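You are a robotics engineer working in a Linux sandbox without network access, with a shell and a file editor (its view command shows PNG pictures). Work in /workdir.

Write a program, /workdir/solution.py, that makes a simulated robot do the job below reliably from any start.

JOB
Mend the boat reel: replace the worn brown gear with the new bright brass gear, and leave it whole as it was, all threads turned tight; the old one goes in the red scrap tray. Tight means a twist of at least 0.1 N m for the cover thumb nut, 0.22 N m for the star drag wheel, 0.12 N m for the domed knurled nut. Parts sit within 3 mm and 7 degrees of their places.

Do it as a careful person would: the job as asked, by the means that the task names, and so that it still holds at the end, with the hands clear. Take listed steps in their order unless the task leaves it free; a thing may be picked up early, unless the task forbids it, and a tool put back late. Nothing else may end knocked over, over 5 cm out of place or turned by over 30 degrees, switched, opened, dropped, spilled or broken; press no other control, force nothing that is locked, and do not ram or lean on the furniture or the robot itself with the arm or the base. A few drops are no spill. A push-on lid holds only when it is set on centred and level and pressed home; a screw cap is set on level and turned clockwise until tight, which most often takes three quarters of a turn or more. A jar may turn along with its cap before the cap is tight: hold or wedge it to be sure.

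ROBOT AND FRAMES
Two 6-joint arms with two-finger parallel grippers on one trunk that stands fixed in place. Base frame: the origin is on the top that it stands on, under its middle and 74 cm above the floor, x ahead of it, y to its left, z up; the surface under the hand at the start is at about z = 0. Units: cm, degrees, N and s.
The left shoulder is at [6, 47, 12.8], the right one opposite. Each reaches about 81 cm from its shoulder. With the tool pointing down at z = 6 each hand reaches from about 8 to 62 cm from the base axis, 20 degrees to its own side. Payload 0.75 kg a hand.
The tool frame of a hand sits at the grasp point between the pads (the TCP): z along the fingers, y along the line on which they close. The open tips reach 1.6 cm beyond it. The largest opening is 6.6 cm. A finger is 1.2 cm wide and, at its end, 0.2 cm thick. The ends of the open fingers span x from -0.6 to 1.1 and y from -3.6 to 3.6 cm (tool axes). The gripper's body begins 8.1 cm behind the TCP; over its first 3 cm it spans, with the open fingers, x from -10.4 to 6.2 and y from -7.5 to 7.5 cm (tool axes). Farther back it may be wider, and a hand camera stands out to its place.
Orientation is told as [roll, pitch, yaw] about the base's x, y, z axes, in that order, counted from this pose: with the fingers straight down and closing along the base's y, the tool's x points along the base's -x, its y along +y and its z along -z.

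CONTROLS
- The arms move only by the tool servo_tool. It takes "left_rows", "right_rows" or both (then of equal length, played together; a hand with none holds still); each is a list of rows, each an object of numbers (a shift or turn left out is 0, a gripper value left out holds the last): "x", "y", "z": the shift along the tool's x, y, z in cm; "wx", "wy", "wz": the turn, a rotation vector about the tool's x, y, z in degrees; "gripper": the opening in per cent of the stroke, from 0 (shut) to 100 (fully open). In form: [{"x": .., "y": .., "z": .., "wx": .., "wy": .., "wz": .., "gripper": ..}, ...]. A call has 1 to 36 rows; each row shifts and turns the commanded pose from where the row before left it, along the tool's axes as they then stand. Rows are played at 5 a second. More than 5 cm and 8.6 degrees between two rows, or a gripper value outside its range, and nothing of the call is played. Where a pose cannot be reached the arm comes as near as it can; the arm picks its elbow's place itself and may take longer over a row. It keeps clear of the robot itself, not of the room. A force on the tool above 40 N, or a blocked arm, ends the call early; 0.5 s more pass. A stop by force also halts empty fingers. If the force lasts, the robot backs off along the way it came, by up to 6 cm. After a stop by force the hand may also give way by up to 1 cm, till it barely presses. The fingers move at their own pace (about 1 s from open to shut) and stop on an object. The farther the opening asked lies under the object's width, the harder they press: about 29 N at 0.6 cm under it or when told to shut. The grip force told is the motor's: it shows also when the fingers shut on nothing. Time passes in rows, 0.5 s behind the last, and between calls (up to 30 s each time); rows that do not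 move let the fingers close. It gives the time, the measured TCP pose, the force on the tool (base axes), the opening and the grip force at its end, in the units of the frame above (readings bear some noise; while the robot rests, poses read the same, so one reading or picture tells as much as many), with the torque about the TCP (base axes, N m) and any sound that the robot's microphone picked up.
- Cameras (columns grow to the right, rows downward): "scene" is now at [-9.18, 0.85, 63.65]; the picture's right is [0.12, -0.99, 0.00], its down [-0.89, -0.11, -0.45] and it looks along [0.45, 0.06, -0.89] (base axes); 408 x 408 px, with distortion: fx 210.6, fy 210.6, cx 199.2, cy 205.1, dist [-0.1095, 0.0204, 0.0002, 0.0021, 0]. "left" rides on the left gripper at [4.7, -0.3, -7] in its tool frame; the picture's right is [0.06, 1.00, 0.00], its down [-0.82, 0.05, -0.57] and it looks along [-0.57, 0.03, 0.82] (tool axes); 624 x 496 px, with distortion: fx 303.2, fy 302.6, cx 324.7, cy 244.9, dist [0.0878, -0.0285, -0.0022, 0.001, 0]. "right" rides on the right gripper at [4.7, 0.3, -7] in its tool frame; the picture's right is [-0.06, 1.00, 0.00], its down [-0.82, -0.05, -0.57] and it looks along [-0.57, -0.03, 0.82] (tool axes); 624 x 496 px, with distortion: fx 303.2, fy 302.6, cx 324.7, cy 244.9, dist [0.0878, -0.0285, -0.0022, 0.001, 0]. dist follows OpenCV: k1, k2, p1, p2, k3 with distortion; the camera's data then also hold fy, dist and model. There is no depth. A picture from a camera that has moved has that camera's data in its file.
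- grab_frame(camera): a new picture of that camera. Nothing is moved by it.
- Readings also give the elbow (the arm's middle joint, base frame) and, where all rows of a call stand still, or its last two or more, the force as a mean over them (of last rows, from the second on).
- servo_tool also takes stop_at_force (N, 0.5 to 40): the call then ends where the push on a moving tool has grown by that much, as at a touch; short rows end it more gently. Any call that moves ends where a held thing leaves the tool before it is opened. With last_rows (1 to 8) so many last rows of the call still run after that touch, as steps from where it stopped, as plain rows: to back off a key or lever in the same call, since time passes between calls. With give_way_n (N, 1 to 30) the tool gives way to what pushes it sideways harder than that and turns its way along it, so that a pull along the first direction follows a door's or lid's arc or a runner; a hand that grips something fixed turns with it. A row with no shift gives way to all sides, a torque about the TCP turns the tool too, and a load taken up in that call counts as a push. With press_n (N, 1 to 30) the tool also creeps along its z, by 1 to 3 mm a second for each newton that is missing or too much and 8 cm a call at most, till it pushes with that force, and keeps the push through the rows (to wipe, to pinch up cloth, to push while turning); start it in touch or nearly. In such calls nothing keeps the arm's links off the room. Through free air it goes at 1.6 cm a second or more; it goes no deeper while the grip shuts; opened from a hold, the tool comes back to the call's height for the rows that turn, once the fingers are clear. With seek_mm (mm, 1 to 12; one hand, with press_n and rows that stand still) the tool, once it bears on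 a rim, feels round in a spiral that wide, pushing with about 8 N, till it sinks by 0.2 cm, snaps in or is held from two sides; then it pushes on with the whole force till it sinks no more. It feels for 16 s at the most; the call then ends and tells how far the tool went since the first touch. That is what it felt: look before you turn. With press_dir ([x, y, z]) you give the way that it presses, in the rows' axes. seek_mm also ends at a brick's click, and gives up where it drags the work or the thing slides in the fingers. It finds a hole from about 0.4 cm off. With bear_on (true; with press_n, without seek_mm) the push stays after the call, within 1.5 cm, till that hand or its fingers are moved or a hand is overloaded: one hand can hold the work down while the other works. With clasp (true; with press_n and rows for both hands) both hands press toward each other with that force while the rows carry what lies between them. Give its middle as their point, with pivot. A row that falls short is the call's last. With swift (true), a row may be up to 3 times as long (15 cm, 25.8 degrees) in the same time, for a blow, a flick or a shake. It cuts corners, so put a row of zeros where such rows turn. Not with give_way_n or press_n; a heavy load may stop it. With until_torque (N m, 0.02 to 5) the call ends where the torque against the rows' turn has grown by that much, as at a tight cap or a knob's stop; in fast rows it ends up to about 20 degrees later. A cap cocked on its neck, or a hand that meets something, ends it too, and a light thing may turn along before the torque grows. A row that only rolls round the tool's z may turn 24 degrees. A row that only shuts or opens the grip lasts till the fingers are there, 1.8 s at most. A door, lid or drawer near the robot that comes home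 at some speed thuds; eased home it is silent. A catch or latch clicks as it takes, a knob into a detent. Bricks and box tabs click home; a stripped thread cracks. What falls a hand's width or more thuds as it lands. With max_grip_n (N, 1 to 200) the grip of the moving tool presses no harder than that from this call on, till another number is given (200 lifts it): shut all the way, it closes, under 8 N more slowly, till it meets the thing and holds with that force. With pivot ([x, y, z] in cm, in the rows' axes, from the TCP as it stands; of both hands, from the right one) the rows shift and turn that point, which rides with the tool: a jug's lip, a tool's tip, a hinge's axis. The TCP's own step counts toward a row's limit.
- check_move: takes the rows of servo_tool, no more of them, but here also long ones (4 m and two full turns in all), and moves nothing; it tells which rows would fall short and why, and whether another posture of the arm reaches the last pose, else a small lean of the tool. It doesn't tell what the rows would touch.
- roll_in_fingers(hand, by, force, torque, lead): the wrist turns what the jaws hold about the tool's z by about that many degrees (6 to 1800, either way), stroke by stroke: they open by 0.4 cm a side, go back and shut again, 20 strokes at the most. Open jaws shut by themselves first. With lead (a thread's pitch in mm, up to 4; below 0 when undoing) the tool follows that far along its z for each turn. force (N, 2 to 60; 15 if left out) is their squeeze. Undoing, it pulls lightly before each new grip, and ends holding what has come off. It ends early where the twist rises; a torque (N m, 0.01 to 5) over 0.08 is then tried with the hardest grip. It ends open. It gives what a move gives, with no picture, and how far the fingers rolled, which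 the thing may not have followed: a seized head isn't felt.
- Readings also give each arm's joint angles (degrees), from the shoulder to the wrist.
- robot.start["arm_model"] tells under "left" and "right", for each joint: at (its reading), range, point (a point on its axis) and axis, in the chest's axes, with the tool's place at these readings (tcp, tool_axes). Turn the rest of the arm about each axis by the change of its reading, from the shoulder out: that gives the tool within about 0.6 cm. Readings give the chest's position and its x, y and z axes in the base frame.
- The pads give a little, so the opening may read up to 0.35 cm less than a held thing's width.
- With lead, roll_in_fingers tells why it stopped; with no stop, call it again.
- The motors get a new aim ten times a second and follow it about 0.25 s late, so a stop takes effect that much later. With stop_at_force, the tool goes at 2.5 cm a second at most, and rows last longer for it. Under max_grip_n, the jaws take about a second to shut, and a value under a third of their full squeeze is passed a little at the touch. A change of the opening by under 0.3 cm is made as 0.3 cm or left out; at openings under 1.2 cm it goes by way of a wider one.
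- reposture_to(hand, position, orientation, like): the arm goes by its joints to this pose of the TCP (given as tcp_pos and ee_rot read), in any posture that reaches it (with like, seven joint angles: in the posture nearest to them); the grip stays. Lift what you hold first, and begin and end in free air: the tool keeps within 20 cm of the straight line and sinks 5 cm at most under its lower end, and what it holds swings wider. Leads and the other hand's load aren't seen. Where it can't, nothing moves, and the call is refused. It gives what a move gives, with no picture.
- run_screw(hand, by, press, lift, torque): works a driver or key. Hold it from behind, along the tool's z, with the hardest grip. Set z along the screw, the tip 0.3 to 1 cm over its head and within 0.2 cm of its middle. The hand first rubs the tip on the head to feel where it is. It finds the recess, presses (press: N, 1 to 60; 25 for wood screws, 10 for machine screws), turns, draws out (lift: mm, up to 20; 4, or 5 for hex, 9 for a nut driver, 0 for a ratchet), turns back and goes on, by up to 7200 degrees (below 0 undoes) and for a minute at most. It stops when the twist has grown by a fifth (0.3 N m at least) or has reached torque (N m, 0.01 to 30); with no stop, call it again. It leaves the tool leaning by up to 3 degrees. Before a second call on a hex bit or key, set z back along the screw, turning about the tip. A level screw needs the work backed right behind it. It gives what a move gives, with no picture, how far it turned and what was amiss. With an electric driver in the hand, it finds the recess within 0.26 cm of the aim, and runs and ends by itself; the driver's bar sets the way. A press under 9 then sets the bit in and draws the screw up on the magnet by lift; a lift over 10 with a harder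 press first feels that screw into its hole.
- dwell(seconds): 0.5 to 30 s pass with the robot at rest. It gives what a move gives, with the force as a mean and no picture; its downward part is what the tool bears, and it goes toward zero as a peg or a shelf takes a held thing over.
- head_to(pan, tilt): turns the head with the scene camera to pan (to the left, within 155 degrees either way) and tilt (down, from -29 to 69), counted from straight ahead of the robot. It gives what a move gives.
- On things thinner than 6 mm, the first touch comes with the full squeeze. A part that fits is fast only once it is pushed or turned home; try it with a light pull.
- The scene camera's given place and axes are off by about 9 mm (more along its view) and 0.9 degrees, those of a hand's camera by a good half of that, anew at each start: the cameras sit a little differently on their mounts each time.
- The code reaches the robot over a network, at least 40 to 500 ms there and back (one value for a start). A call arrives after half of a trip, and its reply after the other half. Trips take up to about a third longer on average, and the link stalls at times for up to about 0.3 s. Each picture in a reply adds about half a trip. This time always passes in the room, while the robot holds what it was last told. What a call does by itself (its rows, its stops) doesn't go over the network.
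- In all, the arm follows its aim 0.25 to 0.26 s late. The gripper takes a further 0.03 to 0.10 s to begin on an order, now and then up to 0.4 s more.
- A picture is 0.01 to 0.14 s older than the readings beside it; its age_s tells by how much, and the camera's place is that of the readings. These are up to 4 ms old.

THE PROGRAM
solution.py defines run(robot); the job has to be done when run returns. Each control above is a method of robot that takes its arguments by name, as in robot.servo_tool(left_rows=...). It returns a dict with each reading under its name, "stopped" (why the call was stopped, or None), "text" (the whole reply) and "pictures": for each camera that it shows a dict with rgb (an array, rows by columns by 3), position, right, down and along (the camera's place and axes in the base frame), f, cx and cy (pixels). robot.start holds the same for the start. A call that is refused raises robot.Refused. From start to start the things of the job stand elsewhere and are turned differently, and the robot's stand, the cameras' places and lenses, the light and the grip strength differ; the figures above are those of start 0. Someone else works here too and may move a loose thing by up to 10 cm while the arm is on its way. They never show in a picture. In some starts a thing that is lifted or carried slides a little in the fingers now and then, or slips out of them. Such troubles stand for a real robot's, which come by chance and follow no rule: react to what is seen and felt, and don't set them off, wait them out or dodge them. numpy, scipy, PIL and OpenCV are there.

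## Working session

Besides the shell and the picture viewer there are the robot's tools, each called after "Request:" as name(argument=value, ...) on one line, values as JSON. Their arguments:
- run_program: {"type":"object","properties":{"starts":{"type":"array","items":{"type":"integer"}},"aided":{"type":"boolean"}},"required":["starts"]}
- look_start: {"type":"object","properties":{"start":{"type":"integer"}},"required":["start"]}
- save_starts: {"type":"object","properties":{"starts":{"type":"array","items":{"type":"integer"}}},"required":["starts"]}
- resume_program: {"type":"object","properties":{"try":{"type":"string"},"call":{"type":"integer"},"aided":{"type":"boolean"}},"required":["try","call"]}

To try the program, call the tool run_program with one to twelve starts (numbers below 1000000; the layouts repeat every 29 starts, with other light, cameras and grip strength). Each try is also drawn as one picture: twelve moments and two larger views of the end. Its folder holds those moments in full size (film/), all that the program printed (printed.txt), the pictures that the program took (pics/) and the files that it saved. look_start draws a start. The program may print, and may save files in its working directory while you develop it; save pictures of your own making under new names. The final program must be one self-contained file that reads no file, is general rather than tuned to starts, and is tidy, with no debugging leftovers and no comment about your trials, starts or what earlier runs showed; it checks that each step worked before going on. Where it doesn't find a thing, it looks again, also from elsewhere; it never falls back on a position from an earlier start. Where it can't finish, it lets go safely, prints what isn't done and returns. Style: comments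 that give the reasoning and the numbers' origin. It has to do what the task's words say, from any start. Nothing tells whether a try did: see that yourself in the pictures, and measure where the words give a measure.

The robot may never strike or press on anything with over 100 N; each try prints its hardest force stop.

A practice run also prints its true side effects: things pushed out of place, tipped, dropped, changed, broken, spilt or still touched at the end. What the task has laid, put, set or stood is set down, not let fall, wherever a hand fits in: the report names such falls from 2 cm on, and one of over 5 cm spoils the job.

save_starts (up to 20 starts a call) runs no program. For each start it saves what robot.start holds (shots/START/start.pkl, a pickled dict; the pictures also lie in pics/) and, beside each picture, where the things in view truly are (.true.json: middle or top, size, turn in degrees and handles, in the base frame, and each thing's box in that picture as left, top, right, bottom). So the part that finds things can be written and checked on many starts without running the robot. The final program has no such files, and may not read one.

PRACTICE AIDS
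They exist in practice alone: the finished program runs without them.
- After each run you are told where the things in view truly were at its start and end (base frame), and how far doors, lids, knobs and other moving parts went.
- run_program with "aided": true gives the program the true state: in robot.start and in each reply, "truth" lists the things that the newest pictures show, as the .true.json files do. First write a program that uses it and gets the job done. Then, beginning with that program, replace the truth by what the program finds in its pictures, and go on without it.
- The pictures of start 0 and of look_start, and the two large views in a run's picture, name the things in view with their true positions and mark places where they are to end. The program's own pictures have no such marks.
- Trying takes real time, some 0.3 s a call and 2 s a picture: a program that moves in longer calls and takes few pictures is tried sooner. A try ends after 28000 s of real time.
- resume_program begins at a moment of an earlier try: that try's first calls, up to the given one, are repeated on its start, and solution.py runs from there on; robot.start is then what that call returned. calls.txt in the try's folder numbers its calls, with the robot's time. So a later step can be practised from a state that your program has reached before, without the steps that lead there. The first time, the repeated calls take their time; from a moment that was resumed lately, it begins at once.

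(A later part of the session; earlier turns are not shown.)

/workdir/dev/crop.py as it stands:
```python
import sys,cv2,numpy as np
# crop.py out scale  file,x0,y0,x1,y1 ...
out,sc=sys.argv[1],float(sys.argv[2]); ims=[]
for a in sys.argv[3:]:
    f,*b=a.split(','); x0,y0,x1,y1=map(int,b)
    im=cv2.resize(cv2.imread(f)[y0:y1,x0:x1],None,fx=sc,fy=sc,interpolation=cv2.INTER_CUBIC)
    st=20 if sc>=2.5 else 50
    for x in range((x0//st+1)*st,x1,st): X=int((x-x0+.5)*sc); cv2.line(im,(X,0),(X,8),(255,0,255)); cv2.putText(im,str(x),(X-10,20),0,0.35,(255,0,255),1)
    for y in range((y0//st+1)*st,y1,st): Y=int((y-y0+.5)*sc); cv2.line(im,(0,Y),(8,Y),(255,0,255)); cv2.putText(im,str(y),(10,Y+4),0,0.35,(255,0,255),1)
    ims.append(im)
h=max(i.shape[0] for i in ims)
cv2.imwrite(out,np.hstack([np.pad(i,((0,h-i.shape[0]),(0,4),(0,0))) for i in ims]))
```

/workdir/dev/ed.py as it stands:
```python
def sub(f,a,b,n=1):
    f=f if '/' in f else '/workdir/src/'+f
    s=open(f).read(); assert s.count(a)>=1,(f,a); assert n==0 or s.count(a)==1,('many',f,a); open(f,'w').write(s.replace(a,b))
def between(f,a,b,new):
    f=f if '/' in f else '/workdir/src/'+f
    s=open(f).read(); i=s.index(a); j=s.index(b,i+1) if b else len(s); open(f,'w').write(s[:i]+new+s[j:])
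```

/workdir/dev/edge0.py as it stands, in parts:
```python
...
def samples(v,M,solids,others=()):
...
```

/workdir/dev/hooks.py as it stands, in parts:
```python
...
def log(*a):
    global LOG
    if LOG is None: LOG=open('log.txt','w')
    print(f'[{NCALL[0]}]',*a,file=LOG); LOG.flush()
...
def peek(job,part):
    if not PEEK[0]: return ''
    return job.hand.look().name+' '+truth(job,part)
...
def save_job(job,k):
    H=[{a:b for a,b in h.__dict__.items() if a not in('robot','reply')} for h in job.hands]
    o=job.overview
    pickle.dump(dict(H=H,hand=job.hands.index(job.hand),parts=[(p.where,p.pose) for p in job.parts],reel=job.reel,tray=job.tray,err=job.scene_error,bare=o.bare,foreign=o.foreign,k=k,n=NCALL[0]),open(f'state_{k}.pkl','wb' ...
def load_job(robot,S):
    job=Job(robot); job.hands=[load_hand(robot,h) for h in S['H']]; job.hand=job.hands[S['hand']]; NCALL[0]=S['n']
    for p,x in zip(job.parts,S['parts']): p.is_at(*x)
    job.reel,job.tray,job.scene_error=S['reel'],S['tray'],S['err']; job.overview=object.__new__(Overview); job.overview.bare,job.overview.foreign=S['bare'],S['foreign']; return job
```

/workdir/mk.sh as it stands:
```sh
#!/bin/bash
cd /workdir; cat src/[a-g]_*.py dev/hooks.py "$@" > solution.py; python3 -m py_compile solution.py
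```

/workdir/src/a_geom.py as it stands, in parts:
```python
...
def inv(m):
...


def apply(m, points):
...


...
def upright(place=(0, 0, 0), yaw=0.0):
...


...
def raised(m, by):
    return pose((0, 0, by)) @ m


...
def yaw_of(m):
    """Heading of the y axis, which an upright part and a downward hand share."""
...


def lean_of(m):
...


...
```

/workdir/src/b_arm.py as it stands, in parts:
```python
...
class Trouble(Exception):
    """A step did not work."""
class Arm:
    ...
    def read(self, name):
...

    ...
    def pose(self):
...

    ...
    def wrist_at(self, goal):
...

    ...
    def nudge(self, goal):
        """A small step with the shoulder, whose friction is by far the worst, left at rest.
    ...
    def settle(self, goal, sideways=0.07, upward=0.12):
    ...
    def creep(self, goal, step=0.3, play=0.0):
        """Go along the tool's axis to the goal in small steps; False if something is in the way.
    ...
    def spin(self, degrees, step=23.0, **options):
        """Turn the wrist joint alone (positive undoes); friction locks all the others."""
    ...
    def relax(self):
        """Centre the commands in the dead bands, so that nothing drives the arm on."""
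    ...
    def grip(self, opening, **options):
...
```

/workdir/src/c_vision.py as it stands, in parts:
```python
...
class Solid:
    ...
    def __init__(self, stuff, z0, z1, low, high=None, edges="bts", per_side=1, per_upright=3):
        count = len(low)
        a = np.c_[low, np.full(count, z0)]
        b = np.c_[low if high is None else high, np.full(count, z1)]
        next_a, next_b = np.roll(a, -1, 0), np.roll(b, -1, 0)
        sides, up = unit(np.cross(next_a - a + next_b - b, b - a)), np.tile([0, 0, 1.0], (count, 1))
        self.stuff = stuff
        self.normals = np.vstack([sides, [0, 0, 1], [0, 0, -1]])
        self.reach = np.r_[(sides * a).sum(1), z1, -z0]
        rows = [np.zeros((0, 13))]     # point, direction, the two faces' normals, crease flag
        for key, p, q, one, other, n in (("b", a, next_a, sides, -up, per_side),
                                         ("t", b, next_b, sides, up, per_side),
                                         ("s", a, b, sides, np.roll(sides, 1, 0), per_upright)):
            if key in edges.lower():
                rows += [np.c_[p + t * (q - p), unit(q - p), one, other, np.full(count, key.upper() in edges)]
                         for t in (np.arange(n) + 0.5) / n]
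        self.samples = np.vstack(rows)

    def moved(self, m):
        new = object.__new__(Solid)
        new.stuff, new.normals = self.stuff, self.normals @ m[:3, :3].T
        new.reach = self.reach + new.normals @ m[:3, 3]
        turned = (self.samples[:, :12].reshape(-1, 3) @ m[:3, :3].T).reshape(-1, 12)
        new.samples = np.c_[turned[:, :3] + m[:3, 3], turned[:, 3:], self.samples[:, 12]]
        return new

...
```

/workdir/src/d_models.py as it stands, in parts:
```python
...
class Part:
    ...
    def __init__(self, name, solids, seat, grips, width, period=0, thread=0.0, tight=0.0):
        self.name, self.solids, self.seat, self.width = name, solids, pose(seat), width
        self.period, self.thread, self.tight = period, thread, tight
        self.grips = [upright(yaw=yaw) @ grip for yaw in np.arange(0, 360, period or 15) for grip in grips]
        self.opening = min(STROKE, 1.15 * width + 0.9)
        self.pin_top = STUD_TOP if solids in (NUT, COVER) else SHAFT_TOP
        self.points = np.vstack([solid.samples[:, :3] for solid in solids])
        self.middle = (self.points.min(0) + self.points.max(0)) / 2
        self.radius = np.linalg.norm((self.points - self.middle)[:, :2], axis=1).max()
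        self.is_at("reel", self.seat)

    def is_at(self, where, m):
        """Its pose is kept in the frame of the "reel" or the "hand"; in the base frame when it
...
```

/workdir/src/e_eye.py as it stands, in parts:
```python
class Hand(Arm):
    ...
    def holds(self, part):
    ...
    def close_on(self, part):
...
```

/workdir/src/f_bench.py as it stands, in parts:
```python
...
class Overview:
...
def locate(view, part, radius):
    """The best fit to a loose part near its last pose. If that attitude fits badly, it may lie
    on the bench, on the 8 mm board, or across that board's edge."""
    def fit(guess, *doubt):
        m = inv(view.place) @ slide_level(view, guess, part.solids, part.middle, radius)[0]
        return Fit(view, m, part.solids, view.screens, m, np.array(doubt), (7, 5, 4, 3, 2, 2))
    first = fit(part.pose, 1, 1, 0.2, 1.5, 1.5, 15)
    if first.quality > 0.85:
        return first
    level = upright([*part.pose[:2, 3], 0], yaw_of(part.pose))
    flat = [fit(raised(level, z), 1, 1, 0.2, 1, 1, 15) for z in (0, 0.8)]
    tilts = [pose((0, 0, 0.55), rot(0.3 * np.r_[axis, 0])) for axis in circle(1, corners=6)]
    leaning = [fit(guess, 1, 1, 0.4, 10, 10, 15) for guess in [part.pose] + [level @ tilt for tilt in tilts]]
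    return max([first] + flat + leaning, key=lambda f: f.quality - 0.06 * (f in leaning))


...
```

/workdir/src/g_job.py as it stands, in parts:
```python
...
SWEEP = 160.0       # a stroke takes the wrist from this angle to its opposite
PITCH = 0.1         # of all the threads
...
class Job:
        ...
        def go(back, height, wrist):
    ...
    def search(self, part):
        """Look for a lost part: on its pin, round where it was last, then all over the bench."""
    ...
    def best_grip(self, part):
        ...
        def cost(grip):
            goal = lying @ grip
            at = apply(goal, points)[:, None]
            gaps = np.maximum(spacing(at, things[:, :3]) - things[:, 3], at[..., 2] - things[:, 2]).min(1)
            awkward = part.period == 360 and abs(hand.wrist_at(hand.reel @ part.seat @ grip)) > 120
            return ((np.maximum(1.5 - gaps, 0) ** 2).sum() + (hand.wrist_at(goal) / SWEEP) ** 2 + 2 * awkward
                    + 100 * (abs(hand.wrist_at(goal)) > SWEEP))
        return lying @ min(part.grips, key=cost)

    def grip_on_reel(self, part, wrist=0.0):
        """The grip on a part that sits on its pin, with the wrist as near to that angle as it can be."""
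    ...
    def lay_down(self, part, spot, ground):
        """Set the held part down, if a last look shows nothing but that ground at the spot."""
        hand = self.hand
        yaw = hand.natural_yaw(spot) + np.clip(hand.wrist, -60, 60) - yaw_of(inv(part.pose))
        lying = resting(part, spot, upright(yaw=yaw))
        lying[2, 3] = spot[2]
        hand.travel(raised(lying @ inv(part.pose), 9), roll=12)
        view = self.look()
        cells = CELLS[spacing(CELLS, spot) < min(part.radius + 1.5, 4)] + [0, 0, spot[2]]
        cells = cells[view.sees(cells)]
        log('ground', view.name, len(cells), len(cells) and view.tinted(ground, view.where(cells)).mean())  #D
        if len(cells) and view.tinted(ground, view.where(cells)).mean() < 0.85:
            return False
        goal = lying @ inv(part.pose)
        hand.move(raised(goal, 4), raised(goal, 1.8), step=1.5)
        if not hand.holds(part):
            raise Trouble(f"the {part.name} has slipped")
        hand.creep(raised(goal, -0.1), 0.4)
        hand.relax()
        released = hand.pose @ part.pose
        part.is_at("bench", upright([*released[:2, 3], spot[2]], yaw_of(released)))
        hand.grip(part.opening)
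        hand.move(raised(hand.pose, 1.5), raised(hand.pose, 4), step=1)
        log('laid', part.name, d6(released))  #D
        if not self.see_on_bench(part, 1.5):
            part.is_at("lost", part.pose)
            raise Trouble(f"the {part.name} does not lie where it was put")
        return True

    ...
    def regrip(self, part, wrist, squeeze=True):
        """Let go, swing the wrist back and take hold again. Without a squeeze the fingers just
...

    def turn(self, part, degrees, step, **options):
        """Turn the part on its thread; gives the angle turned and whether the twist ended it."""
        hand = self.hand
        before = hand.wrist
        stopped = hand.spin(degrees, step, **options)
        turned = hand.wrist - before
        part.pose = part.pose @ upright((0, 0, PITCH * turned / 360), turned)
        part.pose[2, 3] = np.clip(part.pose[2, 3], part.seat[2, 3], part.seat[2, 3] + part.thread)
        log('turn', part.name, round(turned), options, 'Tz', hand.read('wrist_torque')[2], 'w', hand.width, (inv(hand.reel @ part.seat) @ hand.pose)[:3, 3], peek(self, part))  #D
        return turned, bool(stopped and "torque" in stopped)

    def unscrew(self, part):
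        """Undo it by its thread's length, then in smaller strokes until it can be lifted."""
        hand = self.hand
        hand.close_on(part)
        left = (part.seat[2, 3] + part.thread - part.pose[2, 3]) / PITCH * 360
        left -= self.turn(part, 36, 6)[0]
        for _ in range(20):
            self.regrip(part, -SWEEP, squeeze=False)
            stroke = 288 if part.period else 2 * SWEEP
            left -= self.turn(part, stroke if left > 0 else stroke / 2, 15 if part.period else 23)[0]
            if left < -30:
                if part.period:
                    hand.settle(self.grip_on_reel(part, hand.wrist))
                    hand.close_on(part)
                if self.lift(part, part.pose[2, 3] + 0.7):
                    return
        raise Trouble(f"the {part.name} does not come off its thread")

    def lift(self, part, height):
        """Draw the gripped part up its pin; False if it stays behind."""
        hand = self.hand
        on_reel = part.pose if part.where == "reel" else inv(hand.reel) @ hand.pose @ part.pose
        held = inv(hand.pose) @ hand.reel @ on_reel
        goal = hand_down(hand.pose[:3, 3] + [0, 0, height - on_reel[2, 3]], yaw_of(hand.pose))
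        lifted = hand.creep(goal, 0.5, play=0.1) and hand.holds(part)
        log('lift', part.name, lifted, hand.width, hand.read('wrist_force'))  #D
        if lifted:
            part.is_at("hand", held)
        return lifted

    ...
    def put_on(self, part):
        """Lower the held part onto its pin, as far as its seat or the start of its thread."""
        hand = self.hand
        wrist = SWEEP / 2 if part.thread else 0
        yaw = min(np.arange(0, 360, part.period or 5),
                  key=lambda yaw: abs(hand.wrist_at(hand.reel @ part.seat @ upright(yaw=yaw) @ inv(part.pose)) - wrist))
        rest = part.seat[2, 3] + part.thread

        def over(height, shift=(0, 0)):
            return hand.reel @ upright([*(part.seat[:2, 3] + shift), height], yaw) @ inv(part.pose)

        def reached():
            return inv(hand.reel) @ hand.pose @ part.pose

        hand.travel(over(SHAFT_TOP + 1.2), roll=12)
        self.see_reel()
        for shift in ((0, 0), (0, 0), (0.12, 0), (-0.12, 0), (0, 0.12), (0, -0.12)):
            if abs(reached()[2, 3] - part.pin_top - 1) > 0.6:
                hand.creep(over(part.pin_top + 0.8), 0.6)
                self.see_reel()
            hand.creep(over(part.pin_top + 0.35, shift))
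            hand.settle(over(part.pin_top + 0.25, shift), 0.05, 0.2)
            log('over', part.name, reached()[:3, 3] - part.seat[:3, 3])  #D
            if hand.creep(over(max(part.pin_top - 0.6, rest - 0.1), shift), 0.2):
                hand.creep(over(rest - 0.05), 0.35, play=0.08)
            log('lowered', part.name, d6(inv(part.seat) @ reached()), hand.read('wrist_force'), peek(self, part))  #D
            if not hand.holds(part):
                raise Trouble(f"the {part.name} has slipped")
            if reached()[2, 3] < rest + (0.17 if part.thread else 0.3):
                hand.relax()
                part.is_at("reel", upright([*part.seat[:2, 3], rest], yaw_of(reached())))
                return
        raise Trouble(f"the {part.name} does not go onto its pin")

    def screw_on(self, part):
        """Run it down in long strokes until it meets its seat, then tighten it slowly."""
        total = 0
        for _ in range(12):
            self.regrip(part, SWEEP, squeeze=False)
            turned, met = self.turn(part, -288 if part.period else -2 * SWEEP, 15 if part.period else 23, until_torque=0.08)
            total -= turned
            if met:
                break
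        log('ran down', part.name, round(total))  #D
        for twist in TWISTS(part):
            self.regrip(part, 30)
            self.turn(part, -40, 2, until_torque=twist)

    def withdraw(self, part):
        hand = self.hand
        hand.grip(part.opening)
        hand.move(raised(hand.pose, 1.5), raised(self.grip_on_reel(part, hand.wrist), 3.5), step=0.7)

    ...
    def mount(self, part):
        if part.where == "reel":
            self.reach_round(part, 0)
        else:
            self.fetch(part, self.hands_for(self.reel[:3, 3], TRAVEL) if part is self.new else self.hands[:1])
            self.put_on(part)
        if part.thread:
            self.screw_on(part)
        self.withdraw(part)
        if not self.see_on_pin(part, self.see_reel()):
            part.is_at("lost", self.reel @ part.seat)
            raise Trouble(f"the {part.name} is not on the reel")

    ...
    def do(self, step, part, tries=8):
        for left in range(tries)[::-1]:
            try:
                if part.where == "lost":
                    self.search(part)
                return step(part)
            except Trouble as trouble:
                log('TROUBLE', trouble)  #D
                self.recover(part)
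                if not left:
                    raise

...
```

```bash
cd /workdir; grep -v "^\[[0-9]*\] \(reel\|calib\)" runs/030_start0/log.txt | cut -c1-230 | head -150
```

```text
[616] CHECKPOINT 8 t 841.3
[616] STEP mount new gear
[619] search new gear scene [(0.6, array([ 16.57, -12.23,  -0.6 ]))] TRUE [15.8, -12.1, 1.6] y-44 t0
[628] cam right 0.9957537154989384 [  4.12   0.39  -7.12 -27.02 -28.51  90.66]
[641] onbench p0641 new gear 0.74 [ 16.25 -11.86   0.84   0.    -0.06  -4.33] TRUE [15.8, -12.1, 1.6] y-44 t0
[643] onbench p0643 new gear 0.67 [ 16.25 -12.01   0.88   0.23  -0.09  -9.12] TRUE [15.8, -12.1, 1.6] y-44 t0
[651] picked new gear 3.68 [ 0.04 -0.01 -0.01  0.32 -0.96 -0.28]
[654] inhand p0654 new gear 0.67 [-0.   -0.02  0.06  0.22 -0.52  0.  ]
[656] over new gear [ 0.01 -0.01  7.1 ]
[685] lowered new gear [ -0.09   0.     0.14   0.87  -0.27 -20.02] [ 4.7 13.1  6.3] p0685 TRUE [22.0, -0.3, 9.6] y-54 t0
[689] onpin p0689 new gear 0.78 [ 0.01 -0.    0.14  0.83  0.72  0.  ] TRUE [22.0, -0.3, 9.6] y-54 t0
[689] CHECKPOINT 9 t 931.1
[689] STEP mount cover
[693] onbench p0693 cover 0.91 [ -4.16  20.84  -0.04  -0.37   0.16 -37.83] TRUE [-3.8, 21.8, 1.5] y-128 t0
[695] onbench p0695 cover 0.85 [ -4.13  20.89   0.08  -0.43   0.07 -37.98] TRUE [-3.8, 21.8, 1.5] y-128 t0
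[704] picked cover 4.92 [-0.13  0.02 -0.   -0.72 -1.75 -0.  ]
[707] inhand p0707 cover 0.76 [-0.    0.1   0.03  0.62  0.15  0.24]
[717] inhand p0717 cover 0.73 [-0.01  0.    0.01  0.03  0.21 -0.03]
[719] over cover [ 0.04 -0.02  3.19]
[738] lowered cover [-0.01 -0.05  0.01 -1.06 -0.36  0.06] [ 2.3 -7.  13.7] p0738 TRUE [22.0, 0.9, 9.9] y-90 t0
[742] onpin p0742 cover 0.88 [ 0.01 -0.    0.03 -0.12 -0.1  -0.46] TRUE [22.0, 0.9, 9.9] y-90 t0
[742] CHECKPOINT 10 t 999.1
[742] STEP mount near thumb nut
[745] onbench p0745 near thumb nut 0.93 [ 22.63  29.41   0.5  -21.46  17.98 155.23] TRUE [3.7, 21.1, 0.7] y-108 t0 [22.3, 29.4, 0.7] y47 t0
[747] onbench p0747 near thumb nut 0.89 [ 22.3   29.75  -0.04  -0.02   0.06 161.03] TRUE [3.7, 21.1, 0.7] y-108 t0 [22.3, 29.4, 0.7] y47 t0
[749] onbench p0749 near thumb nut 0.81 [ 22.38  29.72  -0.06  -0.     0.09 155.97] TRUE [3.7, 21.1, 0.7] y-108 t0 [22.3, 29.4, 0.7] y47 t0
[758] picked near thumb nut 1.88 [-0.05  0.08  0.01 -0.36 -1.47 -0.23]
[761] inhand p0761 near thumb nut 0.79 [-0.05  0.01 -0.04  0.5   0.43 -0.  ]
[770] inhand p0770 near thumb nut 0.74 [0.01 0.   0.02 0.24 0.76 0.  ]
[779] over near thumb nut [ 0.04 -0.06  1.13]
[787] lowered near thumb nut [  -0.01    0.02    0.56   -0.03   -0.91 -140.09] [-5.  16.9  0. ] p0787 TRUE [3.7, 21.1, 0.7] y-108 t0 [19.9, 3.8, 11.9] y112 t0
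[793] turn near thumb nut -319 {'until_torque': 0.08} Tz 0.08 w 1.84 [ 0.07 -0.01  2.38] p0793 TRUE [3.7, 21.1, 0.7] y-108 t0 [19.9, 3.8, 11.8] y153 t0
[798] turn near thumb nut -319 {'until_torque': 0.08} Tz 0.02 w 1.84 [ 0.08 -0.02  2.34] p0798 TRUE [3.7, 21.1, 0.7] y-108 t0 [19.9, 3.8, 11.7] y-167 t0
[803] turn near thumb nut -319 {'until_torque': 0.08} Tz 0.02 w 1.84 [ 0.08 -0.07  2.28] p0803 TRUE [3.7, 21.1, 0.7] y-108 t0 [19.9, 3.8, 11.6] y-126 t0
[808] turn near thumb nut -319 {'until_torque': 0.08} Tz 0.06 w 1.84 [ 0.11 -0.08  2.23] p0808 TRUE [3.7, 21.1, 0.7] y-108 t0 [19.9, 3.8, 11.6] y-85 t0
[816] turn near thumb nut -319 {'until_torque': 0.08} Tz 0.04 w 1.88 [ 0.07 -0.05  1.97] p0816 TRUE [3.7, 21.1, 0.7] y-108 t0 [19.9, 3.8, 11.5] y-42 t0
[821] turn near thumb nut -319 {'until_torque': 0.08} Tz 0.0 w 1.88 [ 0.06 -0.02  1.91] p0821 TRUE [3.7, 21.1, 0.7] y-108 t0 [19.9, 3.8, 11.4] y0 t0
[825]    >> servo_tool {'until_torque': 0.08} stopped in row 12 (left hand): the torque grew by the amount asked; the commanded pose is now the measured one
[826] turn near thumb nut -244 {'until_torque': 0.08} Tz -0.07 w 1.88 [0.11 0.07 1.87] p0826 TRUE [3.7, 21.1, 0.7] y-108 t0 [19.9, 3.8, 11.3] y122 t0
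[826] ran down near thumb nut 2159
[830]    >> servo_tool {'until_torque': 0.1} stopped in row 4 (left hand): the torque grew by the amount asked; the commanded pose is now the measured one
[831] turn near thumb nut -5 {'until_torque': 0.1} Tz -0.09 w 1.84 [0.04 0.01 1.88] p0831 TRUE [3.7, 21.1, 0.7] y-108 t0 [19.9, 3.8, 11.3] y117 t0
[835]    >> servo_tool {'until_torque': 0.15000000000000002} stopped in row 8 (left hand): the torque grew by the amount asked; the commanded pose is now the measured one
[836] turn near thumb nut -11 {'until_torque': 0.15000000000000002} Tz -0.15 w 1.84 [0.02 0.02 1.88] p0836 TRUE [3.7, 21.1, 0.7] y-108 t0 [19.9, 3.8, 11.3] y113 t0
[840]    >> servo_tool {'until_torque': 0.2} stopped in row 12 (left hand): the torque grew by the amount asked; the commanded pose is now the measured one
[841] turn near thumb nut -20 {'until_torque': 0.2} Tz -0.03 w 1.84 [0.01 0.07 1.86] p0841 TRUE [3.7, 21.1, 0.7] y-108 t0 [19.9, 3.8, 11.3] y107 t0
[845]    >> servo_tool {'until_torque': 0.22999999999999998} stopped in row 13 (left hand): the torque grew by the amount asked; the commanded pose is now the measured one
[846] turn near thumb nut -22 {'until_torque': 0.22999999999999998} Tz -0.06 w 1.84 [-0.    0.09  1.88] p0846 TRUE [3.7, 21.1, 0.7] y-108 t0 [19.9, 3.8, 11.3] y106 t0
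[849] onpin p0849 near thumb nut 0.92 [ 0.   -0.01 -0.05  0.16 -0.06 -0.39] TRUE [3.7, 21.1, 0.7] y-108 t0 [19.9, 3.8, 11.3] y106 t0
[849] CHECKPOINT 11 t 1167.1
[849] STEP mount far thumb nut
[852] onbench p0852 far thumb nut 0.91 [  4.07  21.25  -0.04  -0.11   0.16 -25.4 ] TRUE [3.7, 21.1, 0.7] y-108 t0 [19.9, 3.8, 11.3] y106 t0
[854] onbench p0854 far thumb nut 0.84 [  4.02  21.26  -0.01  -0.03   0.02 -25.58] TRUE [3.7, 21.1, 0.7] y-108 t0 [19.9, 3.8, 11.3] y106 t0
[864] picked far thumb nut 1.88 [-0.01 -0.06 -0.03 -0.1  -0.01  0.1 ]
[867] inhand p0867 far thumb nut 0.81 [ 0.01 -0.   -0.04  0.97 -0.04 -0.  ]
[876] inhand p0876 far thumb nut 0.79 [ 0.01  0.01  0.   -0.81  0.06 -0.  ]
[879] over far thumb nut [0.03 0.01 1.2 ]
[884] lowered far thumb nut [  0.02  -0.01   0.51  -1.01   0.9  134.91] [  6.7 -12.    9.7] p0884 TRUE [24.1, 3.8, 11.9] y49 t0 [19.9, 3.8, 11.3] y106 t0
[890] turn far thumb nut -319 {'until_torque': 0.08} Tz 0.0 w 1.88 [0.1  0.   2.33] p0890 TRUE [24.1, 3.8, 11.8] y90 t0 [19.9, 3.8, 11.3] y106 t0
[895] turn far thumb nut -319 {'until_torque': 0.08} Tz -0.01 w 1.88 [0.03 0.08 2.26] p0895 TRUE [24.1, 3.8, 11.7] y130 t0 [19.9, 3.8, 11.3] y106 t0
[905] turn far thumb nut -319 {'until_torque': 0.08} Tz 0.0 w 1.88 [ 0.08 -0.02  2.19] p0905 TRUE [24.1, 3.8, 11.6] y170 t0 [19.9, 3.8, 11.3] y106 t0
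[910] turn far thumb nut -319 {'until_torque': 0.08} Tz 0.02 w 1.84 [ 0.14 -0.03  2.12] p0910 TRUE [24.1, 3.8, 11.6] y-150 t0 [19.9, 3.8, 11.3] y106 t0
[915] turn far thumb nut -320 {'until_torque': 0.08} Tz 0.08 w 1.84 [ 0.1  -0.01  2.11] p0915 TRUE [24.1, 3.8, 11.5] y-110 t0 [19.9, 3.8, 11.3] y106 t0
[920] turn far thumb nut -319 {'until_torque': 0.08} Tz 0.01 w 1.84 [0.06 0.   2.08] p0920 TRUE [24.1, 3.8, 11.4] y-69 t0 [19.9, 3.8, 11.3] y106 t0
[927]    >> servo_tool {'until_torque': 0.08} stopped in row 14 (left hand): the torque grew by the amount asked; the commanded pose is now the measured one
[928] turn far thumb nut -262 {'until_torque': 0.08} Tz -0.19 w 1.88 [-0.04 -0.02  1.82] p0928 TRUE [24.1, 3.8, 11.3] y39 t0 [19.9, 3.8, 11.3] y106 t0
[928] ran down far thumb nut 2177
[932]    >> servo_tool {'until_torque': 0.1} stopped in row 3 (left hand): the torque grew by the amount asked; the commanded pose is now the measured one
[933] turn far thumb nut -1 {'until_torque': 0.1} Tz -0.16 w 1.84 [0.03 0.05 1.81] p0933 TRUE [24.1, 3.8, 11.3] y39 t0 [19.9, 3.8, 11.3] y106 t0
[940]    >> servo_tool {'until_torque': 0.15000000000000002} stopped in row 3 (left hand): the torque grew by the amount asked; the commanded pose is now the measured one
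[941] turn far thumb nut -3 {'until_torque': 0.15000000000000002} Tz -0.14 w 1.84 [0.04 0.02 1.87] p0941 TRUE [24.1, 3.8, 11.3] y38 t0 [19.9, 3.8, 11.3] y106 t0
[945]    >> servo_tool {'until_torque': 0.2} stopped in row 6 (left hand): the torque grew by the amount asked; the commanded pose is now the measured one
[946] turn far thumb nut -7 {'until_torque': 0.2} Tz -0.07 w 1.84 [0.02 0.05 1.87] p0946 TRUE [24.1, 3.8, 11.3] y36 t0 [19.9, 3.8, 11.3] y106 t0
[950]    >> servo_tool {'until_torque': 0.22999999999999998} stopped in row 7 (left hand): the torque grew by the amount asked; the commanded pose is now the measured one
[951] turn far thumb nut -10 {'until_torque': 0.22999999999999998} Tz -0.02 w 1.88 [0.02 0.08 1.88] p0951 TRUE [24.1, 3.8, 11.3] y34 t0 [19.9, 3.8, 11.3] y106 t0
[954] onpin p0954 far thumb nut 0.81 [-0.    0.    0.06 -0.16 -0.4   2.28] TRUE [24.1, 3.8, 11.3] y34 t0 [19.9, 3.8, 11.3] y106 t0
[954] CHECKPOINT 12 t 1326.2
[954] STEP mount spacer sleeve
[957] onbench p0957 spacer sleeve 0.97 [14.01 26.99 -0.05 -0.29 -0.26  3.2 ] TRUE [13.7, 26.7, 1.2] y-84 t0
[959] onbench p0959 spacer sleeve 0.89 [13.98 26.95 -0.   -0.53 -0.29  1.99] TRUE [13.7, 26.7, 1.2] y-84 t0
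[968] picked spacer sleeve 1.68 [-0.04  0.01 -0.07  0.11 -0.11 -0.15]
[971] inhand p0971 spacer sleeve 0.7 [ 0.01  0.03 -0.11  0.44  0.23 -0.01]
[974] over spacer sleeve [-0.01  0.09  5.59]
[992] lowered spacer sleeve [-0.08 -0.02  0.    0.38  0.03  4.87] [  6.1 -14.7   9.2] p0992 TRUE [22.0, -0.3, 11.5] y-81 t0
[996] onpin p0996 spacer sleeve 0.73 [-0.    0.    0.11 -0.64 -0.79  0.09] TRUE [22.0, -0.3, 11.5] y-81 t0
[996] CHECKPOINT 13 t 1377.1
[996] STEP mount star drag wheel
[999] onbench p0999 star drag wheel 0.72 [   2.2    14.89   -0.06   -0.05    0.01 -162.41] TRUE [1.7, 14.9, 0.5] y107 t0
[1001] onbench p1001 star drag wheel 0.87 [   2.1    14.88    0.03   -0.04   -0.28 -162.34] TRUE [1.7, 14.9, 0.5] y107 t0
[1009] picked star drag wheel 2.88 [-0.02  0.04 -0.06  0.33 -0.19 -0.18]
[1012] inhand p1012 star drag wheel 0.89 [ 0.06 -0.1  -0.06 -2.37 -1.7  -0.01]
[1014] over star drag wheel [-0.02 -0.    3.17]
[1026] lowered star drag wheel [   0.04   -0.      0.28   -0.14    0.19 -144.13] [  2.2 -12.8   7. ] p1026 TRUE [21.9, -0.1, 13.6] y126 t0
[1044] turn star drag wheel -287 {'until_torque': 0.08} Tz 0.09 w 4.84 [0.13 0.04 1.86] p1044 TRUE [21.8, -0.4, 13.5] y-163 t0
[1060] turn star drag wheel -287 {'until_torque': 0.08} Tz 0.05 w 4.8 [0.1  0.1  1.93] p1060 TRUE [22.0, -0.5, 13.4] y-91 t0
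[1079] turn star drag wheel -287 {'until_torque': 0.08} Tz 0.05 w 4.8 [0.23 0.08 1.87] p1079 TRUE [22.2, -0.4, 13.3] y-17 t0
[1101] turn star drag wheel -287 {'until_torque': 0.08} Tz 0.07 w 4.84 [ 0.09 -0.01  1.63] p1101 TRUE [22.1, -0.1, 13.2] y56 t0
[1123]    >> servo_tool {'until_torque': 0.08} stopped in row 20 (left hand): the torque grew by the amount asked; the commanded pose is now the measured one
[1124] turn star drag wheel -277 {'until_torque': 0.08} Tz 0.0 w 4.8 [0.28 0.05 1.78] p1124 TRUE [21.8, -0.2, 13.2] y138 t0
[1124] ran down star drag wheel 1426
[1142]    >> servo_tool {'until_torque': 0.22} stopped in row 4 (left hand): the torque grew by the amount asked; the commanded pose is now the measured one
[1143] turn star drag wheel -3 {'until_torque': 0.22} Tz -0.14 w 2.8 [-0.05  0.33  1.75] p1143 TRUE [21.8, -0.2, 13.2] y137 t0
[1156]    >> servo_tool {'until_torque': 0.33} stopped in row 4 (left hand): the torque grew by the amount asked; the commanded pose is now the measured one
[1157] turn star drag wheel -3 {'until_torque': 0.33} Tz -0.37 w 2.88 [-0.4   0.05  1.46] p1157 TRUE [21.8, -0.1, 13.2] y135 t0
[1172]    >> servo_tool {'until_torque': 0.44} stopped in row 6 (left hand): the torque grew by the amount asked; the commanded pose is now the measured one
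[1173] turn star drag wheel -7 {'until_torque': 0.44} Tz -0.13 w 2.84 [-0.34  0.08  1.62] p1173 TRUE [21.9, -0.1, 13.2] y128 t0
[1192]    >> servo_tool {'until_torque': 0.506} stopped in row 6 (left hand): the torque grew by the amount asked; the commanded pose is now the measured one
[1193] turn star drag wheel -6 {'until_torque': 0.506} Tz 0.02 w 2.84 [-0.35  0.15  1.58] p1193 TRUE [21.9, -0.1, 13.2] y122 t0
[1196] onpin p1196 star drag wheel 0.87 [ 0.01 -0.   -0.02 -0.06  0.34 -4.09] TRUE [21.9, -0.1, 13.2] y122 t0
[1196] CHECKPOINT 14 t 1627.3
[1196] STEP mount handle
[1199] onbench p1199 handle 0.91 [  8.59  17.79   0.02  -0.31  -0.33 -11.01] TRUE [8.2, 17.6, 1.7] y-101 t0
[1201] onbench p1201 handle 0.87 [  8.57  17.78   0.05  -0.34  -0.32 -11.06] TRUE [8.2, 17.6, 1.7] y-101 t0
[1210] picked handle 1.68 [-0.26  0.08 -0.07 -0.27 -0.98 -0.08]
[1213] inhand p1213 handle 0.83 [ 0.01  0.06  0.03  0.59  0.44 -0.  ]
[1215] over handle [ 0.   -0.    1.79]
[1232] lowered handle [-0.08  0.07  0.36 -0.83 -0.17 -0.06] [-4.5 11.2 -7.9] p1232 TRUE [22.0, -0.2, 15.9] y-90 t1
[1237] inhand p1237 handle 0.83 [-0.    0.01  0.01  0.55 -0.    0.01]
[1241] over handle [ 0.02 -0.01  1.86]
[1254] lowered handle [-0.04  0.1   0.25 -1.07 -0.32  0.1 ] [-5.6 17.  -6.1] p1254 TRUE [22.0, -0.3, 15.8] y-90 t0
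[1258] onpin p1258 handle 0.85 [-0.    0.02 -0.01 -1.72 -0.56  0.06] TRUE [22.0, -0.2, 15.6] y-90 t2
[1258] CHECKPOINT 15 t 1696.0
[1258] STEP mount domed nut
[1261] onbench p1261 domed nut 0.9 [ 12.59   9.02   0.01  -0.07   0.24 107.66] TRUE [12.2, 8.8, 0.8] y10 t0
[1263] onbench p1263 domed nut 0.95 [ 12.56   9.05   0.05   0.     0.23 107.59] TRUE [12.2, 8.8, 0.8] y10 t0
[1275] picked domed nut 1.96 [ 0.12 -0.02 -0.02  0.17  0.34  0.1 ]
[1278] inhand p1278 domed nut 0.92 [-0.01 -0.01  0.02  0.08 -0.03  0.  ]
[1282] over domed nut [ 0.01 -0.02  1.47]
[1294] lowered domed nut [   0.03   -0.02    0.62    0.09    0.02 -110.19] [ -3.   11.9 -16.8] p1294 TRUE [22.0, -0.3, 16.0] y153 t0
[1296]    >> servo_tool {} heard: thud
[1301] TROUBLE the fingers did not get hold of the domed nut
[1302]    >> servo_tool {} stopped in row 3 (left hand): the held thing left the tool; the commanded pose is now the measured one
[1305] onpin p1305 domed nut 0.3 [-0.    0.    0.37 -0.04  0.01  0.03] TRUE [6.0, 0.2, 0.8] y46 t180
[1305] TROUBLE the domed nut is not on the reel
[1310] onpin p1310 domed nut 0.33 [-0.    0.    0.33 -0.11  0.    0.02] TRUE [6.0, 0.2, 0.8] y46 t180
[1310] search domed nut p1310 [] TRUE [6.0, 0.2, 0.8] y46 t180
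[1313] onpin p1313 domed nut 0.2 [0.   0.   0.05 0.04 0.07 0.  ] TRUE [6.0, 0.2, 0.8] y46 t180
[1313] search domed nut p1313 [] TRUE [6.0, 0.2, 0.8] y46 t180
[1316] onpin p1316 domed nut 0.31 [ 0.01 -0.    0.6   0.09  0.23  0.21] TRUE [6.0, 0.2, 0.8] y46 t180
[1316] search domed nut p1316 [(0.89, array([6.33, 0.09, 0.45]))] TRUE [6.0, 0.2, 0.8] y46 t180
[1318]    >> servo_tool {} left hand out of reach, approached as far as the arm can: row 12 (row 12: the arm would meet the robot's body; short by 1.1 cm and 0.0 degrees)
[1318] TROUBLE the left arm was stopped on its way (out of reach)
[1322]    >> servo_tool {} left hand out of reach, approached as far as the arm can: row 5 (row 5: the arm would meet the robot's body; short by 0.6 cm and 0.0 degrees)
[1322] TROUBLE the left arm was stopped on its way (out of reach)
[1326]    >> servo_tool {} left hand out of reach, approached as far as the arm can: row 4 (row 4: the arm would meet the robot's body; short by 1.0 cm and 0.0 degrees)
[1326] TROUBLE the left arm was stopped on its way (out of reach)
[1330]    >> servo_tool {} left hand out of reach, approached as far as the arm can: row 6 (row 6: the arm would meet the robot's body; short by 1.8 cm and 0.0 degrees)
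[1330] TROUBLE the left arm was stopped on its way (out of reach)
[1334]    >> servo_tool {} left hand out of reach, approached as far as the arm can: row 4 (row 4: the arm would meet the robot's body; short by 1.4 cm and 0.0 degrees)
[1334] TROUBLE the left arm was stopped on its way (out of reach)
```

```bash
cd /workdir && python3 dev/crop.py m.png 2 runs/030_start0/p1278.png,160,100,480,340 runs/030_start0/p1294.png,160,100,480,340 runs/030_start0/p1305.png,160,60,480,300; sed -n '1283,1302p' runs/030_start0/calls.txt | cut -c1-200;  sed -n '1,3p' runs/030_start0/calls.txt | cut -c1-200; cat dev/r1.py; python3 dev/r1.py 030_start0 1280 1300; grep "domed" runs/029_start0/log.txt | head -20 | cut -c1-200
```

```text
1283 1730.0 s servo_tool
1284 1731.0 s servo_tool
1285 1731.9 s servo_tool
1286 1732.8 s servo_tool
1287 1733.8 s servo_tool
1288 1734.8 s servo_tool
1289 1735.8 s servo_tool
1290 1736.8 s servo_tool
1291 1737.8 s servo_tool
1292 1738.8 s servo_tool
1293 1739.7 s servo_tool
1294 1740.0 s grab_frame
1295 1741.0 s servo_tool
1296 1742.2 s servo_tool
1297 1743.9 s servo_tool
1298 1744.8 s servo_tool
1299 1745.8 s servo_tool
1300 1746.8 s servo_tool
1301 1748.6 s servo_tool
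1302 1750.3 s servo_tool
1 3.5 s servo_tool
2 9.4 s servo_tool
3 10.8 s head_to
exec(open('/workdir/dev/lib.py').read())
R=pickle.load(open(sys.argv[1]+'/rec.pkl','rb'))
for r in R:
    if int(sys.argv[2])<=r['n']<=int(sys.argv[3]):
        print(r['n'],len(r['path']),'dA',np.degrees(r['path'][-1]-r['a0'])[:4],'dq',np.degrees(r['q']-r['q0'])[:4],'A-q',np.degrees(r['path'][-1]-r['q'])[:4],'tau',r['tau'][:4])
[23] STEP remove domed nut
[26] onpin p0026 domed nut 1.0 [ 0.01  0.01  0.09 -0.3   0.59  0.02] TRUE [22.0, -0.3, 15.3] y-90 t0
[39] turn domed nut 36 {} Tz -0.03 w 1.92 [-0.    0.05  2.04] p0039 TRUE [22.0, -0.3, 15.3] y-54 t0
[46] turn domed nut 320 {} Tz -0.01 w 2.0 [-0.06 -0.12  1.99] p0046 TRUE [22.0, -0.3, 15.4] y-95 t0
[51] turn domed nut 319 {} Tz -0.03 w 2.0 [-0.07 -0.04  2.11] p0051 TRUE [22.0, -0.3, 15.5] y-135 t0
[60] turn domed nut 319 {} Tz -0.01 w 2.0 [-0.05 -0.04  2.39] p0060 TRUE [22.0, -0.3, 15.5] y-176 t0
[67] turn domed nut 320 {} Tz -0.08 w 1.96 [-0.06 -0.05  2.36] p0067 TRUE [22.0, -0.3, 15.6] y144 t0
[72] turn domed nut 319 {} Tz -0.02 w 1.96 [-0.07 -0.04  2.52] p0072 TRUE [22.0, -0.3, 15.7] y103 t0
[77] turn domed nut 319 {} Tz -0.06 w 1.92 [-0.06  0.01  2.66] p0077 TRUE [22.0, -0.3, 15.8] y62 t0
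[81] lift domed nut False 1.92 [  4.9 -13.6  12.6]
[88] turn domed nut 159 {} Tz -0.03 w 1.96 [-0.07  0.01  2.74] p0088 TRUE [22.0, -0.3, 15.9] y-140 t0
[92] lift domed nut False 1.96 [  4.  -15.5  10.7]
[102] turn domed nut 159 {} Tz -0.02 w 2.0 [-0.02 -0.04  2.59] p0102 TRUE [22.0, -0.3, 15.9] y17 t0
[105] lift domed nut True 2.0 [-4.3 11.3 -7.6]
[107] lift domed nut True 2.0 [-2.9 11.4 -8.3]
[107] spot domed nut [12.5  9.   0. ] 1.3
[109] inhand p0109 domed nut 1.0 [-0.01  0.03  0.02 -0.23 -0.07 -0.  ]
[123] laid domed nut [ 12.52   9.04   0.04   0.05   0.34 104.45]
[124] onbench p0124 domed nut 1.0 1.0 [ 12.57   9.08   0.02   0.02   0.06 106.37] [ 0.02  0.01  0.09  0.66  2.74 -1.38] TRUE [12.2, 8.8, 0.8] y10 t0Traceback (most recent call last):
  File "/workdir/dev/r1.py", line 2, in <module>
    R=pickle.load(open(sys.argv[1]+'/rec.pkl','rb'))
                  ~~~~^^^^^^^^^^^^^^^^^^^^^^^^^^^^^
FileNotFoundError: [Errno 2] No such file or directory: '030_start0/rec.pkl'
```

View /workdir/m.png

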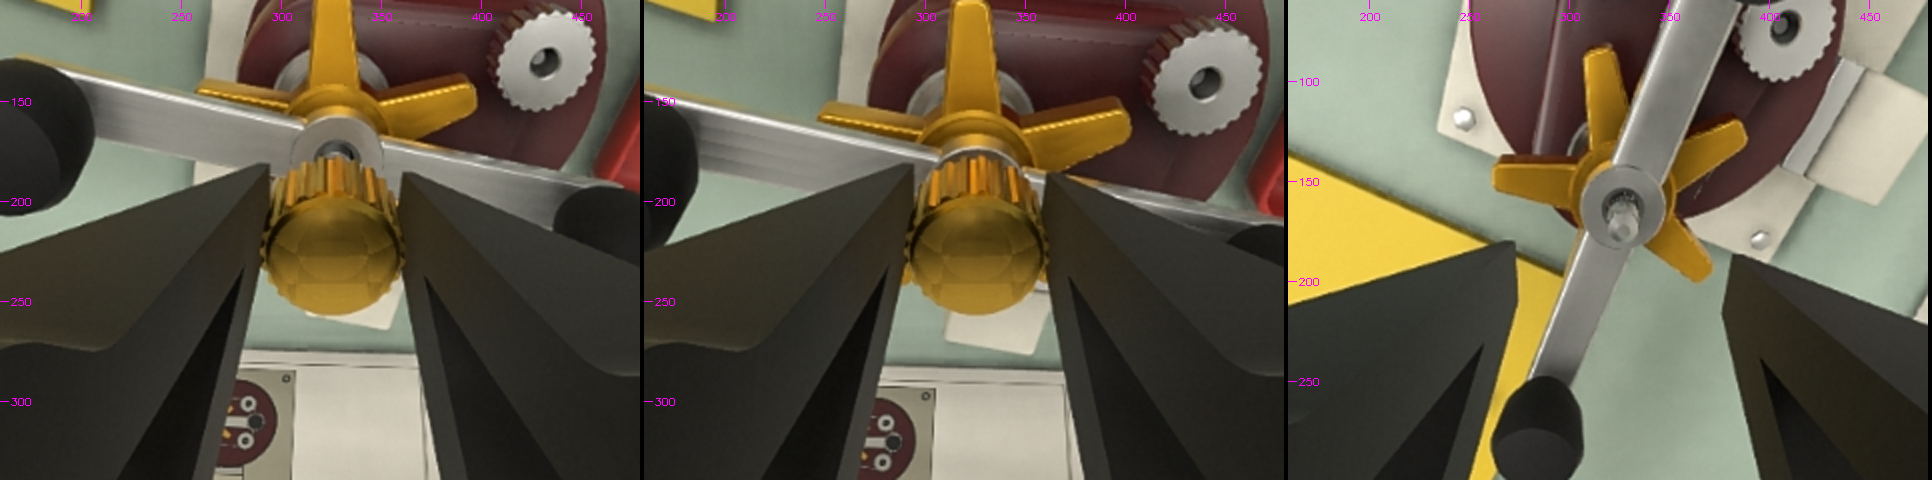

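```bash
cd /workdir && python3 - <<'E'
exec(open('/workdir/dev/ed.py').read())
sub('c_vision.py','''        self.stuff = stuff
        self.normals''','''        self.stuff, self.corners = stuff, np.vstack([a, b])
        self.normals''')
sub('c_vision.py','''new.stuff, new.normals = self.stuff, self.normals @ m[:3, :3].T''','''new.stuff, new.corners, new.normals = self.stuff, apply(m, self.corners), self.normals @ m[:3, :3].T''')
sub('d_models.py','''np.vstack([solid.samples[:, :3] for solid in solids])''','''np.vstack([points for solid in solids for points in (solid.corners, solid.samples[:, :3])])''')
sub('d_models.py','''        self.is_at("reel", self.seat)
''','''        self.undone = 0.0       # degrees by which it stands off its seat on the thread
        self.is_at("reel", self.seat)
''')
between('f_bench.py','    first = fit(part.pose','    level = upright','''    sway = 1.5 + lean_of(part.pose) / 3
    first = fit(part.pose, 1, 1, 0.2, sway, sway, 15)
    if first.quality > 0.75:
        return first
''')
sub('f_bench.py','0.06 * (f in leaning)','0.1 * (f in leaning)')
f='g_job.py'
between(f,'    def turn(self','    def lift(','''    def turn(self, part, degrees, step, **options):
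        """Turn the part on its thread; tells whether the twist ended it."""
        hand = self.hand
        before = hand.wrist
        stopped = hand.spin(degrees, step, **options)
        turned = hand.wrist - before
        part.undone += turned
        part.pose = part.pose @ upright(yaw=turned)
        part.pose[2, 3] = part.seat[2, 3] + np.clip(PITCH * part.undone / 360, 0, part.thread)
        log('turn', part.name, round(turned), round(part.undone), options, 'Tz', hand.read('wrist_torque')[2], 'w', hand.width, (inv(hand.reel @ part.seat) @ hand.pose)[:3, 3], peek(self, part))  #D
        return bool(stopped and "torque" in stopped)

    def stroke(self, part, sense, **options):
        """One full swing of the wrist; for the star, four of its five arms' worth."""
        self.regrip(part, -sense * SWEEP, squeeze=False)
        return self.turn(part, sense * (288 if part.period else 2 * SWEEP), 15 if part.period else 23, **options)

    def unscrew(self, part):
        """Near the thread's end every stroke is followed by a pull, for a loose nut must not be let go."""
        hand = self.hand
        hand.close_on(part)
        self.turn(part, 36, 6)
        for _ in range(14):
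            if part.undone > 360 * part.thread / PITCH - 100:
                if not hand.holds(part):
                    hand.settle(self.grip_on_reel(part, hand.wrist))
                    hand.close_on(part)
                if self.lift(part, part.pose[2, 3] + 0.7):
                    return
            self.stroke(part, 1)
        raise Trouble(f"the {part.name} does not come off its thread")

''')
sub(f,'''        wrist = SWEEP / 2 if part.thread else 0
        yaw = min(np.arange(0, 360, part.period or 5),
                  key=lambda yaw: abs(hand.wrist_at(hand.reel @ part.seat @ upright(yaw=yaw) @ inv(part.pose)) - wrist))
''','''        wrist = SWEEP - 20 if part.thread and not part.period else 0
        yaw = min([0] if part.keyed else np.arange(0, 360, part.period or 5),
                  key=lambda yaw: abs(hand.wrist_at(hand.reel @ part.seat @ upright(yaw=yaw) @ inv(part.pose)) - wrist))
''')
sub(f,'''            if hand.creep(over(max(part.pin_top - 0.6, rest - 0.1), shift), 0.2):
                hand.creep(over(rest - 0.05), 0.35, play=0.08)
''','''            entered = part.pin_top - 0.6
            if hand.creep(over(max(entered, rest - 0.1), shift), 0.2) and entered > rest:
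                hand.creep(over(rest - 0.05), 0.35, play=0.08)
''')
sub(f,'''                hand.relax()
                part.is_at("reel", upright([*part.seat[:2, 3], rest], yaw_of(reached())))
''','''                hand.relax()
                part.is_at("reel", upright([*part.seat[:2, 3], rest], yaw_of(reached())))
                part.undone = 360 * part.thread / PITCH
''')
between(f,'    def screw_on(','    def withdraw(','''    def start_thread(self, part):
        """A nut sits on the very tip of its pin, so it is turned, under a light push, before it
        is let go. A pull tells whether the thread has caught."""
        hand = self.hand
        hand.nudge(raised(hand.pose, -0.2))
        self.turn(part, -2 * SWEEP + 20, 15, until_torque=0.08)
        if self.lift(part, part.pose[2, 3] + 0.7):
            raise Trouble(f"the thread of the {part.name} has not caught")

    def screw_on(self, part):
        """Run it down in long strokes until it meets its seat, then tighten it slowly.

        The twist is reckoned from the motors and may be 0.05 N m off, so 1.8 times what is asked
        is aimed at; it has to be felt twice, from a slack start. A weak grip slips before that,
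        and has then given all it can: it must still be felt to give a quarter over."""
        hand = self.hand
        for _ in range(12):
            if self.stroke(part, -1, until_torque=0.08) and part.undone < 90:
                break
        self.regrip(part, 60)
        felt = 0
        for share in (1.8, 1.8, 1.5, 1.5, 1.25, 1.25):
            felt += self.turn(part, -36, 2, until_torque=share * part.tight)
            if felt == 2:
                part.undone = 0.0
                return
            hand.grip(hand.width + 0.7)
            hand.close_on(part)
        raise Trouble(f"the {part.name} does not come tight")

''')
sub(f,'''            self.put_on(part)
        if part.thread:
''','''            self.put_on(part)
            if part.thread and not part.period:
                self.start_thread(part)
        if part.thread:
''')
sub(f,'''            awkward = part.period == 360 and abs(hand.wrist_at(hand.reel @ part.seat @ grip)) > 120
            return ((np.maximum(1.5 - gaps, 0) ** 2).sum() + (hand.wrist_at(goal) / SWEEP) ** 2 + 2 * awkward
                    + 100 * (abs(hand.wrist_at(goal)) > SWEEP))
''','''            wrists = np.array([hand.wrist_at(goal), part.keyed * hand.wrist_at(hand.reel @ part.seat @ grip)]) / SWEEP
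            return (np.maximum(1.5 - gaps, 0) ** 2).sum() + (wrists ** 2).sum() + 100 * (np.abs(wrists).max() > 1)
''')
sub('d_models.py','''        self.period, self.thread, self.tight = period, thread, tight
''','''        self.period, self.thread, self.tight = period, thread, tight
        self.keyed = period >= 180      # it has to go back turned as it was
''')
sub(f,'''            except Trouble as trouble:''','''            except (Trouble, self.robot.Refused) as trouble:''')
sub('dev/hooks.py','parts=[(p.where,p.pose) for p in job.parts]','parts=[(p.where,p.pose) for p in job.parts],undone=[p.undone for p in job.parts]')
sub('dev/hooks.py','''    for p,x in zip(job.parts,S['parts']): p.is_at(*x)
''','''    for p,x,u in zip(job.parts,S['parts'],S.get('undone',[0]*9)): p.is_at(*x); p.undone=u
''')
E
sed -i 's#^dev/hooks.py#/workdir/dev/hooks.py#' dev/ed.py; ./mk.sh dev/main.py; cat > dev/sum.py <<'E'
import sys,glob,re,os
for d in sorted(sum([glob.glob('/workdir/runs/'+a+'_start*') for a in sys.argv[1:]],[]),key=lambda d:(d.split('_')[0],int(d.split('start')[-1]))):
    if not os.path.exists(d+'/log.txt'): print(d,'no log'); continue
    L=open(d+'/log.txt').read().split('\n')
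    print('==',d.split('/')[-1],L[0].split()[2],L[-2][:100]); last=None; n=0; shown=0
    for l in L:
        if re.search('TROUBLE|heard|left the tool|out of reach|force on|blocked',l):
            l=re.sub(r'\s+>> \w+ \{.*?\}','',l).replace('; the commanded pose is now the measured one','')
            k=re.sub(r'[\d.]+','',l)
            if k!=last and shown<9: print('  ',l[:130]); shown+=1
            last=k
E
```

```text
(no output)
```

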